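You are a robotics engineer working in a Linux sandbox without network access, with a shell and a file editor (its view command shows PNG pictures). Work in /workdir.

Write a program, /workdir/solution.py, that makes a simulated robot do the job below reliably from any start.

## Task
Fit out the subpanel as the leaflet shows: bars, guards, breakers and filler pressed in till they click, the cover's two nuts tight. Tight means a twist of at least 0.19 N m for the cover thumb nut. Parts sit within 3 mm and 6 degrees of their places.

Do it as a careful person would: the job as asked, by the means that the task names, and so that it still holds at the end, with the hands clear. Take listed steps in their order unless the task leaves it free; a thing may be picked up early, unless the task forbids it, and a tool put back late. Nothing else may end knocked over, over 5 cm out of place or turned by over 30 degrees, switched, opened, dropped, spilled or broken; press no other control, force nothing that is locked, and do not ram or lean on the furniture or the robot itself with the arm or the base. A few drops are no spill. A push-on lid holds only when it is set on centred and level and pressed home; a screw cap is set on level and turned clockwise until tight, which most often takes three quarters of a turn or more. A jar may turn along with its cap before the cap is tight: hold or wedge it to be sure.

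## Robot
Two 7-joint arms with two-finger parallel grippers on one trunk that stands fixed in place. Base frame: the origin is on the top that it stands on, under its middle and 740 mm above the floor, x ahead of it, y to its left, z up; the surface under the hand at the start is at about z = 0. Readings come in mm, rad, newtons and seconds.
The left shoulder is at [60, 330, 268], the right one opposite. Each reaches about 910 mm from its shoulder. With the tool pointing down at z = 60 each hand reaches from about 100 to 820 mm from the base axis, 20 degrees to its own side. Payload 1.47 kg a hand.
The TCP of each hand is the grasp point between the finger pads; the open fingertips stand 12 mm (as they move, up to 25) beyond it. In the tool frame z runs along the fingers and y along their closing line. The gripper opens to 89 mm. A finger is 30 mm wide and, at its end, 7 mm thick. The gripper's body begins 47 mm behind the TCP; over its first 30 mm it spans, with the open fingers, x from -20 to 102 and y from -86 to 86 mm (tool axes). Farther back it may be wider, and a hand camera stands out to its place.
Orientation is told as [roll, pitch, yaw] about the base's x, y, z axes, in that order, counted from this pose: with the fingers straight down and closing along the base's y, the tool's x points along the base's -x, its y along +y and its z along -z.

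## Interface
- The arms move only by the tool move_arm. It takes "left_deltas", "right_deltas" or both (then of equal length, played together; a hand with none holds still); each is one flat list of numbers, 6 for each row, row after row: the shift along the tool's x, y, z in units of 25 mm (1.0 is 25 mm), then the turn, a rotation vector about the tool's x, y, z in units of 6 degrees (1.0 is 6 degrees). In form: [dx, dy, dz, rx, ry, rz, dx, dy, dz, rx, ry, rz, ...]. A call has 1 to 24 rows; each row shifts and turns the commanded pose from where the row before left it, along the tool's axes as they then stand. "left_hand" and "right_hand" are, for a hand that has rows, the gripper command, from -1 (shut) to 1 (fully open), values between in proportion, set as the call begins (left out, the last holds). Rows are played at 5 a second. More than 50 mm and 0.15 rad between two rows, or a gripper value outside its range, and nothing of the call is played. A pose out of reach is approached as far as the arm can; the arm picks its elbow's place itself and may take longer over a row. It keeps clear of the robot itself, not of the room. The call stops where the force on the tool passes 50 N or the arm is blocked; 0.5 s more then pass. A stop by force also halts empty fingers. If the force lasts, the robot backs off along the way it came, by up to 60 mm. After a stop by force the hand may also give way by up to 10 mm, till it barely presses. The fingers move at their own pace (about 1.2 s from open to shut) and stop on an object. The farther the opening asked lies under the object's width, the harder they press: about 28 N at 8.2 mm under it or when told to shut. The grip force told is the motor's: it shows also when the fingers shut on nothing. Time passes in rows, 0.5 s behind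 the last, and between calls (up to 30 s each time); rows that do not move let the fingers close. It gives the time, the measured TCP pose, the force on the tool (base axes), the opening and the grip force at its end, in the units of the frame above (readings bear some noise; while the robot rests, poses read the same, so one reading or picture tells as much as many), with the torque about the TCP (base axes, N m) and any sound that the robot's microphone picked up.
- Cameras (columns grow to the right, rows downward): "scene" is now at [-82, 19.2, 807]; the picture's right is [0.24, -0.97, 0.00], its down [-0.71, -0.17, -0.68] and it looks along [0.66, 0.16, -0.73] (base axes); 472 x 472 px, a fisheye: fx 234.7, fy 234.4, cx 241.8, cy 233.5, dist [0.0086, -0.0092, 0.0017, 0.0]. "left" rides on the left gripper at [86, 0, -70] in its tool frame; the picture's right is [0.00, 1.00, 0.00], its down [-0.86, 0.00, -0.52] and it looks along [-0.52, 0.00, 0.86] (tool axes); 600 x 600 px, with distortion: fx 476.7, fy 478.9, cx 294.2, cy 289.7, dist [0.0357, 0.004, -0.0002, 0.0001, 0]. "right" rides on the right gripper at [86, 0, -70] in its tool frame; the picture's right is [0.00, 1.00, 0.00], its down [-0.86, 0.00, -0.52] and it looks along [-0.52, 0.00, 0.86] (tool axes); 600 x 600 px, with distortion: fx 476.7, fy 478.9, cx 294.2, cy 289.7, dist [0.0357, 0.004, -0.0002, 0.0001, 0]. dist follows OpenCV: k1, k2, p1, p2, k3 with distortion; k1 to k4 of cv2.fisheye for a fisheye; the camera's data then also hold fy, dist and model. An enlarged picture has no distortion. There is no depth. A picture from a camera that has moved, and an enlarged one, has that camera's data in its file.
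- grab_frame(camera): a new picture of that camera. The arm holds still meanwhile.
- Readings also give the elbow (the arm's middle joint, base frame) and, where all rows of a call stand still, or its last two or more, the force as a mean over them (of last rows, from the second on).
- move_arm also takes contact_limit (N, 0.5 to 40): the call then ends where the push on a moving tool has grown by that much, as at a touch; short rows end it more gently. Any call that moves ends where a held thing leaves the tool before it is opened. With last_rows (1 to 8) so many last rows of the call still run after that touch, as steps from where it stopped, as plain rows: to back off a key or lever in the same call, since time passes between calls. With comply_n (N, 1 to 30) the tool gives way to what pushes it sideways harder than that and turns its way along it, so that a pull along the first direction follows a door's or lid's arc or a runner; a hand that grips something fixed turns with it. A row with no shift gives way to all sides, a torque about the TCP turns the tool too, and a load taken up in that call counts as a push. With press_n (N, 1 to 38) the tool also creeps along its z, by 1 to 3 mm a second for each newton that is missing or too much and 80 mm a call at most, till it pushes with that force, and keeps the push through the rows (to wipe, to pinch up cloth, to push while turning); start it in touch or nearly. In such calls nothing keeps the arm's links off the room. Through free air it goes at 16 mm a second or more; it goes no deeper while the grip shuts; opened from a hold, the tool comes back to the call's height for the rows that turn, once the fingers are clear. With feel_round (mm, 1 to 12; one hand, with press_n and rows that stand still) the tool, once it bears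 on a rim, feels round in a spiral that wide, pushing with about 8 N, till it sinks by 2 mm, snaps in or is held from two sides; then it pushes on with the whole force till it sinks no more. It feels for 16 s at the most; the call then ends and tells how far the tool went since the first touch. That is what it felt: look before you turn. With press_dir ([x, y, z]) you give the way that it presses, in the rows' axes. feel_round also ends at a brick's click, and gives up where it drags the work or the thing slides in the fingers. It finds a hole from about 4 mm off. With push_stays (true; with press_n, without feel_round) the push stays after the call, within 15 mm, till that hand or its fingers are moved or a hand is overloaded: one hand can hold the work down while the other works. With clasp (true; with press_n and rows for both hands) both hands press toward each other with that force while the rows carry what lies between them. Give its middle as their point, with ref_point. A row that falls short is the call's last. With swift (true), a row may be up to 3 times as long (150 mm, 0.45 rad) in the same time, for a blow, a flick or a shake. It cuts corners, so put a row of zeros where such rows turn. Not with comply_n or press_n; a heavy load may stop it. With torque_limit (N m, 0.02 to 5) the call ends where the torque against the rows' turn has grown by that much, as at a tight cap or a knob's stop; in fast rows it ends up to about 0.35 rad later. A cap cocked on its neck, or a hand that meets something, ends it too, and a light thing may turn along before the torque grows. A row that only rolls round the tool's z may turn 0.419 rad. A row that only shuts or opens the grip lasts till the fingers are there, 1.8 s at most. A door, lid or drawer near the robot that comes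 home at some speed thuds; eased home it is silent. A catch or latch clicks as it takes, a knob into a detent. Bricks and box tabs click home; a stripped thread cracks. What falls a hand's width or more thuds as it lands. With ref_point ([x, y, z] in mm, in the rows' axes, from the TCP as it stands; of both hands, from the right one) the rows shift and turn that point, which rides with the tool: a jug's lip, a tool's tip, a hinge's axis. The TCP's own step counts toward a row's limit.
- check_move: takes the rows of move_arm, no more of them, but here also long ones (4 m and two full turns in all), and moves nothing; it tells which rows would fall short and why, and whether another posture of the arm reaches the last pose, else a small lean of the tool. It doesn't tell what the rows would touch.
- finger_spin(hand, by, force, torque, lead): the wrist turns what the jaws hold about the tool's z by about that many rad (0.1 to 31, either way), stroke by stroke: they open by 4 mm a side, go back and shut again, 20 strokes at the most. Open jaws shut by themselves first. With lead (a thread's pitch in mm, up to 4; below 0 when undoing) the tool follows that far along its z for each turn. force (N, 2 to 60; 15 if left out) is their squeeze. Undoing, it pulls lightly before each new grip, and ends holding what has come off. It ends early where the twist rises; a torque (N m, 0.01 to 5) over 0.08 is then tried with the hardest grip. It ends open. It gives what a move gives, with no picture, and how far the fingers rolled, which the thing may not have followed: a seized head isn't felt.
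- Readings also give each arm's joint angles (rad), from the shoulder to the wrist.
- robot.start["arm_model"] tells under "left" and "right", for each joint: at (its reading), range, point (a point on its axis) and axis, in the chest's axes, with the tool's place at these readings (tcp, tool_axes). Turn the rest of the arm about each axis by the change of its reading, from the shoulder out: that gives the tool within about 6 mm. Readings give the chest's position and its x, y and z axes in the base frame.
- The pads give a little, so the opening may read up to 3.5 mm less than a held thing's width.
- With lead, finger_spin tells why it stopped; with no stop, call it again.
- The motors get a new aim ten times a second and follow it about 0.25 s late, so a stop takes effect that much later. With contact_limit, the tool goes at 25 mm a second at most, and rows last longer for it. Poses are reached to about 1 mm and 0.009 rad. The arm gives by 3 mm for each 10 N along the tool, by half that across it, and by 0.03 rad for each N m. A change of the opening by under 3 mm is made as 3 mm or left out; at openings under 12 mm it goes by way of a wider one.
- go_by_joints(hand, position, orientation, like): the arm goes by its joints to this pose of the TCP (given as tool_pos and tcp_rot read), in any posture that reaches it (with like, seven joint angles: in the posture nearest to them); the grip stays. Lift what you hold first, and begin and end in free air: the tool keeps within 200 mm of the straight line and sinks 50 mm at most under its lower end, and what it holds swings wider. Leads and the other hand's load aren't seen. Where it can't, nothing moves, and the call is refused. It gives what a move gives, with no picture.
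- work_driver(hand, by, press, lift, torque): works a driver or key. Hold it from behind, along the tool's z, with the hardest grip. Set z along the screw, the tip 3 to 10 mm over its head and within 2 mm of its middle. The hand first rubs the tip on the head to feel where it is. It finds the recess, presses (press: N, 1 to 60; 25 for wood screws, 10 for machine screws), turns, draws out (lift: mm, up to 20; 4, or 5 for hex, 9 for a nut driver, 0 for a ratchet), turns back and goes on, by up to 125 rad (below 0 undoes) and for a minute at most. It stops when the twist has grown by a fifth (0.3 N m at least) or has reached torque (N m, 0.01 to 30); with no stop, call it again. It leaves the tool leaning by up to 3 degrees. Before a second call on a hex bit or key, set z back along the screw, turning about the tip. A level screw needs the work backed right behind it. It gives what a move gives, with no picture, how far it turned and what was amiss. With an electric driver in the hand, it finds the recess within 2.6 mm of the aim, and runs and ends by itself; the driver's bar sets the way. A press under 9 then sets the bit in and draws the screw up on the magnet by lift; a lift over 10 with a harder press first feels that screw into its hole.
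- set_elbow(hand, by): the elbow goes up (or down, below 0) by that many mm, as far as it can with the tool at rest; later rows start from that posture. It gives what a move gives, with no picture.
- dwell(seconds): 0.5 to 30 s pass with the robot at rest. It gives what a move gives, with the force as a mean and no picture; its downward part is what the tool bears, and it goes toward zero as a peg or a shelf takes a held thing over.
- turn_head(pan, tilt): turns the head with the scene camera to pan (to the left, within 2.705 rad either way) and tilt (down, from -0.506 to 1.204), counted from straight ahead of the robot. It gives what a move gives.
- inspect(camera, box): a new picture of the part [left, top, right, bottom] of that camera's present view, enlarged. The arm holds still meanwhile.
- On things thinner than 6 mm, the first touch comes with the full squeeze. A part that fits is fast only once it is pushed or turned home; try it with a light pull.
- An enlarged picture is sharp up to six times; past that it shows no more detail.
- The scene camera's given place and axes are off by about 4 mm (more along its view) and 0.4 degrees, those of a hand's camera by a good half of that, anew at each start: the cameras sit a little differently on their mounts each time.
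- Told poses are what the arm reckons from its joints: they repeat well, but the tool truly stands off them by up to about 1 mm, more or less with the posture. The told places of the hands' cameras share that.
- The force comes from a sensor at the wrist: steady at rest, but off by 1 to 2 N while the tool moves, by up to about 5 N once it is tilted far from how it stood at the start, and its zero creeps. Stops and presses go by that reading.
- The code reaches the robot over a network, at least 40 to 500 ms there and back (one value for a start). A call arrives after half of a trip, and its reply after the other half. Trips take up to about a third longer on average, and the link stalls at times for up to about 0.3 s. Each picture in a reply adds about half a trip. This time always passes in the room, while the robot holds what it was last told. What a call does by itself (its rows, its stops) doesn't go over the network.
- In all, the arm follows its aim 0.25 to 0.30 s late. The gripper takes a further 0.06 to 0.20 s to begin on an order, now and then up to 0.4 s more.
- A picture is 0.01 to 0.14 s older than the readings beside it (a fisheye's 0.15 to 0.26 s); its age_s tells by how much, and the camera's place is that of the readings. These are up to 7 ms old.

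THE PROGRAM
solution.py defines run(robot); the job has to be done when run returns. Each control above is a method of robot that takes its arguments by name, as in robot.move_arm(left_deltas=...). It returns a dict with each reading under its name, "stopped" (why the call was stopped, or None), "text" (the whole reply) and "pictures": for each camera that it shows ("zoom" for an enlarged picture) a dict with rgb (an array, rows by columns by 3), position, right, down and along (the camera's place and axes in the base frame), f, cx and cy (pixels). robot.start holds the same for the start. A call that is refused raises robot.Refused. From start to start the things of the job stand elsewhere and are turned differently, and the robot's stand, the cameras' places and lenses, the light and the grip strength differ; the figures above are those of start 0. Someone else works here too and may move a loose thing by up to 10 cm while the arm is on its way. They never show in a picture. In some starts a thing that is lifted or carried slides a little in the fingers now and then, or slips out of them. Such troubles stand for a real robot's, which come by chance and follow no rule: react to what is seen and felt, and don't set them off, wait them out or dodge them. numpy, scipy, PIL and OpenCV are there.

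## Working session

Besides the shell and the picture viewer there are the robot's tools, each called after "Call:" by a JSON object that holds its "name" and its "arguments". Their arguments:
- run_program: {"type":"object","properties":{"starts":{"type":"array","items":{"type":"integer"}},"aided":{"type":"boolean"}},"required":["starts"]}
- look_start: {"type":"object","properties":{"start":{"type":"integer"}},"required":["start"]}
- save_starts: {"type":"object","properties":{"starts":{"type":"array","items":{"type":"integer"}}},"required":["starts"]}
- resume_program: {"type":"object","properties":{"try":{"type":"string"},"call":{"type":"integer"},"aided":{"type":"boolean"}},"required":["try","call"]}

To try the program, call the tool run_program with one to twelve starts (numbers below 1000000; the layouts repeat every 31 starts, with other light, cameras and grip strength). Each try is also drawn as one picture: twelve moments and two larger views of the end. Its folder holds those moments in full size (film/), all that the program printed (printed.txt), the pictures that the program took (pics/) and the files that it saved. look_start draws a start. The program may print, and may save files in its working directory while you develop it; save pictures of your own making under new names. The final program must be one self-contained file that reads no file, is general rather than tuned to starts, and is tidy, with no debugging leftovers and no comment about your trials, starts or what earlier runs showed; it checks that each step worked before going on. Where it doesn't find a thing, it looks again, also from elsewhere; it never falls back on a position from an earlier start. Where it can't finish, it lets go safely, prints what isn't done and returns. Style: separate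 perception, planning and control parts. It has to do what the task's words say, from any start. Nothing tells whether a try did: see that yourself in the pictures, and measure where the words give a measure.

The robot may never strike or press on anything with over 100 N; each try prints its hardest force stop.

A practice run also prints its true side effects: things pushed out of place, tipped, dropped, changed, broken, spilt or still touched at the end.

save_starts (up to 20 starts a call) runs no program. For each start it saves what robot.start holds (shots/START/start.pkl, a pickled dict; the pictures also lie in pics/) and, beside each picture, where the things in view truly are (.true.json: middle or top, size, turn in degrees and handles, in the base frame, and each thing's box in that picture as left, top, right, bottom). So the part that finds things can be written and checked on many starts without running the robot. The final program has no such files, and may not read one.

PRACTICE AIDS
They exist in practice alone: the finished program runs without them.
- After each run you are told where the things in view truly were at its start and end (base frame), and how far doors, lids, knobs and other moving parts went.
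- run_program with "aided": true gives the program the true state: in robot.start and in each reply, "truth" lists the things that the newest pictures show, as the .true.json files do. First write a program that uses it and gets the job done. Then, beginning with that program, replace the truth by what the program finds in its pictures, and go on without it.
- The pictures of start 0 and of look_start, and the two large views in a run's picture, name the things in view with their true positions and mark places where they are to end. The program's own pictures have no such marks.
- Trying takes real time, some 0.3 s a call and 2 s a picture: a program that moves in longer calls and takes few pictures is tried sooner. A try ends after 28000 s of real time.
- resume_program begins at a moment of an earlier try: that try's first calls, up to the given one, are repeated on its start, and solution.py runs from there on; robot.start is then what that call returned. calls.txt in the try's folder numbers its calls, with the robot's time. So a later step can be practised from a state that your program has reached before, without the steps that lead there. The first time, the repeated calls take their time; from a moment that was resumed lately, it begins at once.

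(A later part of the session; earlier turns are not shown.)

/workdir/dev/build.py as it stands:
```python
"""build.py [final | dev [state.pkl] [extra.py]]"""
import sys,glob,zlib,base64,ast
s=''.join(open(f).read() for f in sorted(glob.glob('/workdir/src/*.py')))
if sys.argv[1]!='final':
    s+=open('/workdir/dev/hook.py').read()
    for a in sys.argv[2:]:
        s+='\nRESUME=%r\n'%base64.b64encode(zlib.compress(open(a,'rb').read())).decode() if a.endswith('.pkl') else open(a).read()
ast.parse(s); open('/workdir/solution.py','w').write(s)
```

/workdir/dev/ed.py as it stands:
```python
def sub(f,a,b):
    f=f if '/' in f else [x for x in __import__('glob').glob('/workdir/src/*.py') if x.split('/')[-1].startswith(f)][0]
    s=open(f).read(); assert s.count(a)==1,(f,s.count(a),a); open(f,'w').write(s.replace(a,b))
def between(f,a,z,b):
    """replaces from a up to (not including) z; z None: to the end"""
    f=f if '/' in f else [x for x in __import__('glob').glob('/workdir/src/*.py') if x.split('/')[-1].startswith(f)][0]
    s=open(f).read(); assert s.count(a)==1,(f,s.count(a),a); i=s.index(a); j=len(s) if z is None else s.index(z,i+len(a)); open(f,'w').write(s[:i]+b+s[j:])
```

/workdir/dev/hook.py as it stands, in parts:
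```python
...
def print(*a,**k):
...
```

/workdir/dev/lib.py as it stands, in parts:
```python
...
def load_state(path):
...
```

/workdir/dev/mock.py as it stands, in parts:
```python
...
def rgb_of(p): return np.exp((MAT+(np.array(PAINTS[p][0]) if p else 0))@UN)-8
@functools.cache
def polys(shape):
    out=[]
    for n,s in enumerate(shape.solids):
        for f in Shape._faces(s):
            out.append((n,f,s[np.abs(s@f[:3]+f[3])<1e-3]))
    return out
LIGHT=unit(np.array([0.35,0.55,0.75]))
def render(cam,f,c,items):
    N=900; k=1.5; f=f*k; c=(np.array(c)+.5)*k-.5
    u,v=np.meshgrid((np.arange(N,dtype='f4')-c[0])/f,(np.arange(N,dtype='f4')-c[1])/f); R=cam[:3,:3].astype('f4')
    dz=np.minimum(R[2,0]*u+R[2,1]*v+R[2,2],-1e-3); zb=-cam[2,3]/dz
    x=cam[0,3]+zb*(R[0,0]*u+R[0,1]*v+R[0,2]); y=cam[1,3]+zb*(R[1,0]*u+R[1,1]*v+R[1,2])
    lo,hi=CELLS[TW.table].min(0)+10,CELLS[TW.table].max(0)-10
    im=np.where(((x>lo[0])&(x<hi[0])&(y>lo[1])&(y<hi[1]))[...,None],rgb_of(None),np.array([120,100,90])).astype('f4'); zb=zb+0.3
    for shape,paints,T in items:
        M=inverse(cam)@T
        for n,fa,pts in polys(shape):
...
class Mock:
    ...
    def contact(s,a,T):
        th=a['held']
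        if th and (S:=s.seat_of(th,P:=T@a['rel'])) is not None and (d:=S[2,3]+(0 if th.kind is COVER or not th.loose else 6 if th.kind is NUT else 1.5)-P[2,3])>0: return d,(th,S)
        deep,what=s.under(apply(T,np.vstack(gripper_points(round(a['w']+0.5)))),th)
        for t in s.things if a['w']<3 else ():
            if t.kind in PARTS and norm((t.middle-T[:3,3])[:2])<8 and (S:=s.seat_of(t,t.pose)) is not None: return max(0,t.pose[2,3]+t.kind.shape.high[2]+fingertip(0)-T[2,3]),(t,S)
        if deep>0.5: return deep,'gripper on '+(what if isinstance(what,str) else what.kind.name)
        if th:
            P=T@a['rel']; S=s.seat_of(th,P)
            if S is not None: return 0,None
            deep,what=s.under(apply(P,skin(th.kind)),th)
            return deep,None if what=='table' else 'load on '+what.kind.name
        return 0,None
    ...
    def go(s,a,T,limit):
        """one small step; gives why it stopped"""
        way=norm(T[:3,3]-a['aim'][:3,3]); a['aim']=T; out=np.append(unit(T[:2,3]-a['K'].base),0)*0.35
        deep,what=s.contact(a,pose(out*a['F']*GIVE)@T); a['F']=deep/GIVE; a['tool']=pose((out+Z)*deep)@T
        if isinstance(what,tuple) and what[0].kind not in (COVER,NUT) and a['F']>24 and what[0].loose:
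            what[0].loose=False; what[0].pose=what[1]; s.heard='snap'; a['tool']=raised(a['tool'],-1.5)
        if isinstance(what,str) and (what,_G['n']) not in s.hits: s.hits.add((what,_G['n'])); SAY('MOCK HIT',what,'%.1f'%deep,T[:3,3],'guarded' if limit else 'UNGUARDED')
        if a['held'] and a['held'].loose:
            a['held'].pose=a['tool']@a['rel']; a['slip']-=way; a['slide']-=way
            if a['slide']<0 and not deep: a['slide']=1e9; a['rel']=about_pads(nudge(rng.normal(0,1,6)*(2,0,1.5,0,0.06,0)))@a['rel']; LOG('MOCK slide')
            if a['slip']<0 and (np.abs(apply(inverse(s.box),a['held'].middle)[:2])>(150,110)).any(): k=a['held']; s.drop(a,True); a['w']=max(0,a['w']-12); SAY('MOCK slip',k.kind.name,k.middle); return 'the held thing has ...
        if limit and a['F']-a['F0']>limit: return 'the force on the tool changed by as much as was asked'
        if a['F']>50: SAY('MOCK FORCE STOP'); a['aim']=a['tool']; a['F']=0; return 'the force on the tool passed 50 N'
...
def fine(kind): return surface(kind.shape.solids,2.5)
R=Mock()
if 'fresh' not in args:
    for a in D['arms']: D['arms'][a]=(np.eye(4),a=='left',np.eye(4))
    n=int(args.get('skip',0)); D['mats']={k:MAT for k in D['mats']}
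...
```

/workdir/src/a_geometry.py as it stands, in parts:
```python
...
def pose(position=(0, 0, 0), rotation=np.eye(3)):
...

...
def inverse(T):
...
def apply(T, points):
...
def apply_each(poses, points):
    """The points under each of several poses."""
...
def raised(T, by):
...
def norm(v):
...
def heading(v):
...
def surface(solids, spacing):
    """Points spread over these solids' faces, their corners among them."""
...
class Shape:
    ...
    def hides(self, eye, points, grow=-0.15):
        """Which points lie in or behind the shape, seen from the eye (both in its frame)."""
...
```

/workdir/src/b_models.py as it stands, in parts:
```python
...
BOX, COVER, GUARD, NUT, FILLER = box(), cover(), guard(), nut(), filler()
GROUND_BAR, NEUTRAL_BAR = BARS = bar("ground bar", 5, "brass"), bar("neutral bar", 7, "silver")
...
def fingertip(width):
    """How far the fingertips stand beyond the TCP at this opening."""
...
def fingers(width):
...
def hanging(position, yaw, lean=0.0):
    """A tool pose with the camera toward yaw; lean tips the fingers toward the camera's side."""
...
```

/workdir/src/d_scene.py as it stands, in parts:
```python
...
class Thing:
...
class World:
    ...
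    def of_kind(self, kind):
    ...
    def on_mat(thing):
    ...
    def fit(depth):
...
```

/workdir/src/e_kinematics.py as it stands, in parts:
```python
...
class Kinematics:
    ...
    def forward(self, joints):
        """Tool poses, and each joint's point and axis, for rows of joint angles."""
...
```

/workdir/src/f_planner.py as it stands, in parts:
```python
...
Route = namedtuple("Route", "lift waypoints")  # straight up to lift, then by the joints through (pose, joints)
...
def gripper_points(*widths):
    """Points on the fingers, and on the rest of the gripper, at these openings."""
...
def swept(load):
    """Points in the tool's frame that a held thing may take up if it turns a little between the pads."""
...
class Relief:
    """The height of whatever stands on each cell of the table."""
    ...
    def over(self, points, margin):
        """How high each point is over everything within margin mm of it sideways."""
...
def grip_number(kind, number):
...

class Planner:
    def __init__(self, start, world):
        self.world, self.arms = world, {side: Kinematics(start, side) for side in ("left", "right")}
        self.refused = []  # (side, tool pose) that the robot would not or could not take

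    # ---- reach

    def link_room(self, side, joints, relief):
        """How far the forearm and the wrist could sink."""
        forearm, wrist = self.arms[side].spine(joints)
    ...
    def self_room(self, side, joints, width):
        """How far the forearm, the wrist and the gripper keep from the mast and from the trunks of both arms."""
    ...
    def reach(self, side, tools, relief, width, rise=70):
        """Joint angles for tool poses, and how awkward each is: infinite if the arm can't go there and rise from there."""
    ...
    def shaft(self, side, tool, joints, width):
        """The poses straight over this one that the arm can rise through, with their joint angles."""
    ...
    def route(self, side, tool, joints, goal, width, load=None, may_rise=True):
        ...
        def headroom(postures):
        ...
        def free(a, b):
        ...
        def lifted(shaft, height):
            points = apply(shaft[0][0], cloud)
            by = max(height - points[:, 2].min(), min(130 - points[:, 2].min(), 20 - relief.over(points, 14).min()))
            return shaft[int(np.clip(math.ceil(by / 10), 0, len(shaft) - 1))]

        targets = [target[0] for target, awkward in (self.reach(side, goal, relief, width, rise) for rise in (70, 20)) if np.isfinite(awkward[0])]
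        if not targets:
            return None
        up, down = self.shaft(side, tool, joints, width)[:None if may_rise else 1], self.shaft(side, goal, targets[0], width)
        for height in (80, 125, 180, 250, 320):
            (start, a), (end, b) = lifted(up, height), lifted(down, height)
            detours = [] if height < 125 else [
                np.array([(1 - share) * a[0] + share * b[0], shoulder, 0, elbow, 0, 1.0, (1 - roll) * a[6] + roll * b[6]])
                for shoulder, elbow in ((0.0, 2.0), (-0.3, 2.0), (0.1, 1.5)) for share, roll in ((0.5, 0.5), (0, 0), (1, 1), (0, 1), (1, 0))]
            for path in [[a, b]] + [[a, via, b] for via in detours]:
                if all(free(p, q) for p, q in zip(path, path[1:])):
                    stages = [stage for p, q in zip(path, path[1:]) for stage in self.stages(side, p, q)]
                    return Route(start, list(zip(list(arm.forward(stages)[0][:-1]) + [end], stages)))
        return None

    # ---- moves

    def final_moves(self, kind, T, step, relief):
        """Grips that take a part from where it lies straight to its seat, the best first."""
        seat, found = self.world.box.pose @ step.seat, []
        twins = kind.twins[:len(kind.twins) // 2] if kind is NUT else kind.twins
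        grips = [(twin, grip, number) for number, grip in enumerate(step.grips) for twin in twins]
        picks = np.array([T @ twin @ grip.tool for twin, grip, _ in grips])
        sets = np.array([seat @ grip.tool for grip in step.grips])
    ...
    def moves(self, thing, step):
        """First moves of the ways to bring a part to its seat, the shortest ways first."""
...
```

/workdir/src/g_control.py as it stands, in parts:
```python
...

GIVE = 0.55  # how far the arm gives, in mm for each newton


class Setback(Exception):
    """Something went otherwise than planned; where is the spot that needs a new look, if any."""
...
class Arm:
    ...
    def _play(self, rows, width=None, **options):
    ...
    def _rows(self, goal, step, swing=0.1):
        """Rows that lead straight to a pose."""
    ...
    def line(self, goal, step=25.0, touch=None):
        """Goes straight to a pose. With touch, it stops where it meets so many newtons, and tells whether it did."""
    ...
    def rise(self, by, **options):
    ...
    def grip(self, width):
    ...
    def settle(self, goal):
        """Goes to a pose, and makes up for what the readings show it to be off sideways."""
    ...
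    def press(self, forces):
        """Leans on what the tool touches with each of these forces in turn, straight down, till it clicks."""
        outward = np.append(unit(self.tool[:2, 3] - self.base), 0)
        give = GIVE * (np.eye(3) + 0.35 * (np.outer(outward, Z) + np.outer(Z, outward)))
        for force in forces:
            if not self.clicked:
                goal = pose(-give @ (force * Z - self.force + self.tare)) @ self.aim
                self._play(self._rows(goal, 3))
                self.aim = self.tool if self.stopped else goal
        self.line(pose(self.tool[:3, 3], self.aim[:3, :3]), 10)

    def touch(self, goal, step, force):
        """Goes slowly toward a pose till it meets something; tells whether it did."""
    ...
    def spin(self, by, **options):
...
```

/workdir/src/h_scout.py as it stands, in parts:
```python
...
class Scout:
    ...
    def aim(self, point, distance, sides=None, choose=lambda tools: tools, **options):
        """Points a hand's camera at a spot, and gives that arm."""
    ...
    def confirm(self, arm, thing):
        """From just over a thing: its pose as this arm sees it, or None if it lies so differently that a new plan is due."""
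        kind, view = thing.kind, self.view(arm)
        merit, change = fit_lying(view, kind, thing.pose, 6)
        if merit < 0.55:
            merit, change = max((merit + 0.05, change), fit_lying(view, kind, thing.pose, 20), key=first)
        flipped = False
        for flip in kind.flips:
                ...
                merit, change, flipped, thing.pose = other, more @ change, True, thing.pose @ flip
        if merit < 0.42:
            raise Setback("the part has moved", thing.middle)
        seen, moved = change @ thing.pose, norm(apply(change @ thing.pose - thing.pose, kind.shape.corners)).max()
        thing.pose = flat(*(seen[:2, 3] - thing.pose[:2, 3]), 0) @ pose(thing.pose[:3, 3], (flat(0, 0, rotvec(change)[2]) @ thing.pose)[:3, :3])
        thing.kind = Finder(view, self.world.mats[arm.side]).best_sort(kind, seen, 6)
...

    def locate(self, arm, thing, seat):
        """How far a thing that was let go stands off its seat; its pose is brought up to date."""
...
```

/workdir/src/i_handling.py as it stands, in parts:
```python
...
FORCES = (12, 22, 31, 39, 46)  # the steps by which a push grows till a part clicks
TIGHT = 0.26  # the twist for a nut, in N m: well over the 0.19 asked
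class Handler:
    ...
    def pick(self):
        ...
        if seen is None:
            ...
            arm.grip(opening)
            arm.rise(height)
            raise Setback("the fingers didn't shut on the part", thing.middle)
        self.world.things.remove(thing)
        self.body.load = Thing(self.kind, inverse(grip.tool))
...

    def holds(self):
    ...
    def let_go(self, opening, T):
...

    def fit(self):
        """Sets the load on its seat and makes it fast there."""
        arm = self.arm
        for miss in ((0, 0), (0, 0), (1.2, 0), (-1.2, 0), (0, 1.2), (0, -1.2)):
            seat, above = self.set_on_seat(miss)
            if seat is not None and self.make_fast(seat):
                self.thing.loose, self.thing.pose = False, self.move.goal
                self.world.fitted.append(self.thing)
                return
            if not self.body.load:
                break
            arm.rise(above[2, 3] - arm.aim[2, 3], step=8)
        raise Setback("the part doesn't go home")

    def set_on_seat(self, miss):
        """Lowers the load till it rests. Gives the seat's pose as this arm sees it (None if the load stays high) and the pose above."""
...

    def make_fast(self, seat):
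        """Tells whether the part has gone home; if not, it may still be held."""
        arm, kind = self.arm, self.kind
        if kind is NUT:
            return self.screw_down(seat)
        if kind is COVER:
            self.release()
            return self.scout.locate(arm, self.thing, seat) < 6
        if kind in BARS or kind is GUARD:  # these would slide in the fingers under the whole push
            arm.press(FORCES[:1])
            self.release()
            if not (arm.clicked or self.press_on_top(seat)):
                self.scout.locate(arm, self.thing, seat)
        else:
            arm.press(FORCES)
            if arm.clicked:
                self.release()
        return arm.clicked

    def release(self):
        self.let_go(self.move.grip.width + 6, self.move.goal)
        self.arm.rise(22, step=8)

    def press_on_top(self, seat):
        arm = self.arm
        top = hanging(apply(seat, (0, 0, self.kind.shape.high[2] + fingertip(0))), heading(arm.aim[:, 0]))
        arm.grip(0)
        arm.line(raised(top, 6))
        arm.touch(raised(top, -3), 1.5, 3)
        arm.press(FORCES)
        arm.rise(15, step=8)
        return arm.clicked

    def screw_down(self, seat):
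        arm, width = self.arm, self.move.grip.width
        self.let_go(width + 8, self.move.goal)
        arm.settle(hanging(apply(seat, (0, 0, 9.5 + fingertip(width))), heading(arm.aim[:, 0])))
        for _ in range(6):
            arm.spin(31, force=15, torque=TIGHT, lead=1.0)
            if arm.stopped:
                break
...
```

```bash
cd /workdir && pkill -f mock.py; grep -v "contact_limit': 8\|_hand': " /tmp/mock3_0/log.txt | sed 's/  */ /g' | cut -c1-190 | grep -B22 -m1 "PRINT"; grep "PRINT\|MOVE" /tmp/mock5_0/log.txt | cut -c1-160 | head -12
```

```text
[300 409s 66] in hand main breaker [ 0.1 -0.01 0.11 -0.03 -0.04 -0.02] sup 0.53 seen 160 [0.05 0.08 0.14]
[302 412s 66] move_arm l {'contact_limit': 3} p [594. 436.6 29.9] F [0. 0. 3.1] M [0 0 0] w 71.7 the force on the tool changed by as much as was asked
[304 416s 66] STEP main breaker
[306 416s 67] MOVE main breaker left from [600. 412. 36.5] r0 final lean 0>0 w 9/23 to [329.35 36.54 19. ]
[313 432s 68] pregrasp main breaker [ 0.58 0.17 0.35 0.08 -0. 0.01] sup 0.53 seen 155
[313 432s 68] pregrasp main breaker [ 0.59 0.17 0.35 0.08 -0. 0.01] sup 0.53 seen 155
[313 432s 68] pregrasp main breaker [ 0.01 0.02 0.02 0.03 -0.01 0.01] sup 0.39 seen 162
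[322 451s 70] in hand main breaker [ 0.14 -0.01 -0. 0.03 -0.05 0.01] sup 0.63 seen 149 [0.08 0.1 0.2 ]
[322 451s 70] box fit [ 0.01 0.03 0.12 0.44 -0.15 -0.23] sup 0.58 seen 569
[324 455s 70] move_arm l {'contact_limit': 4} p [332.5 36. 111.2] F [0. 0. 4.9] M [0 0 0] w 8.7 the force on the tool changed by as much as was asked
[324 455s 70] TOUCH [ 0.65 -0.66 1.76] False
[325 456s 70] move_arm l {} p [332.5 36. 111.2] F [0. 0. 7.1] M [0 0 0] w 8.7 
[326 458s 70] move_arm l {} p [332.5 36. 111.2] F [ 0. 0. 22.] M [0 0 0] w 8.7 
[327 459s 70] move_arm l {} p [332.1 36.3 109.7] F [ 0. 0. 28.3] M [0 0 0] w 8.7 {'heard': 'snap'} 
[328 459s 70] MOCK HIT load on box 8.2 [332.75 35.6 109.68] UNGUARDED
[328 460s 70] move_arm l {} p [334.7 33.5 117.9] F [ 0. 0. 15.] M [0 0 0] w 8.7 
[328 460s 70] MISS [ 2.6 -2.8 8.2] F [ 0. 0. 15.] 
[329 460s 70] MOCK HIT load on box 8.2 [332.75 35.6 109.68] UNGUARDED
[330 464s 71] MISS [-2. 2.1 -8.2] F [0. 0. 0.] 
[335 478s 72] in hand main breaker [-0.95 -0.39 -0.79 0. -0.07 -0.57] sup 0.03 seen 147 [0.38 0.15 0.53]
[335 478s 73] in hand main breaker [-4.31 -0.66 -5.65 1.66 4.62 0.89] sup 0.07 seen 144 [0.17 0.14 1.1 ]
[336 481s 73] move_arm l {'contact_limit': 3} p [598.9 411.5 90.7] F [0. 0. 3.4] M [0 0 0] w 8.7 the force on the tool changed by as much as was asked
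[338 484s 73] PRINT main breaker: a move fell short by 9 mm
[56 6s 6] MOVE ground bar left from [146.98 345.41   6.5 ] r1 rest 2 lean 60>-30 w 16/30 to [280.    68.45  36.  ]
[72 36s 11] PRINT ground bar: there is no route
[74 36s 17] MOVE ground bar left from [146.95 345.46   6.5 ] r1 rest 2 lean 60>-30 w 16/30 to [282.19  51.84  36.  ]
[89 60s 20] PRINT ground bar: there is no route
[91 60s 26] MOVE ground bar left from [147.51 345.9    6.5 ] r1 rest 2 lean 60>-30 w 16/30 to [285.98  54.02  36.  ]
[106 83s 29] PRINT ground bar: there is no route
[108 83s 35] MOVE ground bar left from [148.06 346.18   6.5 ] r1 rest 2 lean 60>-30 w 16/30 to [284.23  52.68  36.  ]
[123 106s 38] PRINT ground bar: there is no route
[125 106s 43] MOVE ground bar left from [148.62 346.58   6.5 ] r1 rest 2 lean 60>-30 w 16/30 to [282.19  68.16  36.  ]
[140 129s 46] PRINT ground bar: there is no route
[142 129s 52] MOVE ground bar left from [149.17 346.87   6.5 ] r1 rest 2 lean 60>-30 w 16/30 to [287.32  55.77  36.  ]
[157 152s 56] PRINT ground bar: there is no route
```

```bash
cd /workdir && export OMP_NUM_THREADS=1 OPENBLAS_NUM_THREADS=1 && cat > /tmp/t_route.py <<'EOF'
import sys; sys.path.insert(0,'/workdir/dev')
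from lib import *
w,P,steps,d=load_state('states/L5.pkl'); th=w.of_kind(GROUND_BAR)[0]; m=next(P.moves(th,steps[0])); goal=th.pose@m.grip.tool
w.things.remove(th); rel=Relief(w); q,c=P.reach('left',goal,rel,16); print(q,c)
sh=P.shaft('left',goal,q[0],15); print(len(sh),sh[-1][1],P.self_room('left',np.array([s[1] for s in sh]),15))
g2=m.goal@m.grip.tool; q2,c=P.reach('left',g2,rel,16); print(q2,c); sh2=P.shaft('left',g2,q2[0],15); print(len(sh2))
load=Thing(th.kind,inverse(m.grip.tool)); cloud=np.vstack(gripper_points(19)+(swept(load),))
for h in (8,min(len(sh)-1,14),len(sh)-1):
    ps=np.linspace(sh[min(h,len(sh)-1)][1],sh2[min(h,len(sh2)-1)][1],14); pts=apply_each(P.arms['left'].forward(ps)[0],cloud)
    print(h,rel.over(pts,14).min(1).round(),P.link_room('left',ps,rel).round(),P.self_room('left',ps,15).round(),sep='\n')
EOF
python3 /tmp/t_route.py
```

```text
[[ 0.7  -0.45 -2.11  2.79 -0.08  1.15 -2.71]] [0.91]
5 [ 0.42 -0.19 -1.74  2.8   0.14  1.31 -2.87] [13.12 13.12 13.12 13.12 13.12]
[[0.66 0.21 0.   2.26 0.35 1.12 0.44]] [0.]
40
8
[ 28.  26.   6.  -5. -30. -31. -17.  16.  20.  26.  27.  -0.   3.  77.]
[ 72.  88. 103. 117. 131. 144. 157. 126. 137. 146. 155. 163. 155. 246.]
[ 13.  35.  55.  75.  95. 115. 139. 159. 179. 199. 216. 230. 237. 244.]
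4
[ 28.  23.   2. -10. -39. -43. -32.  -2.  -1.  -3.  -2.   0. -33.  37.]
[ 72.  87. 101. 113. 125. 136. 145. 111. 118. 123. 128. 132. 119. 206.]
[ 13.  35.  54.  74.  93. 113. 137. 158. 177. 197. 214. 225. 231. 238.]
4
[ 28.  23.   2. -10. -39. -43. -32.  -2.  -1.  -3.  -2.   0. -33.  37.]
[ 72.  87. 101. 113. 125. 136. 145. 111. 118. 123. 128. 132. 119. 206.]
[ 13.  35.  54.  74.  93. 113. 137. 158. 177. 197. 214. 225. 231. 238.]
```

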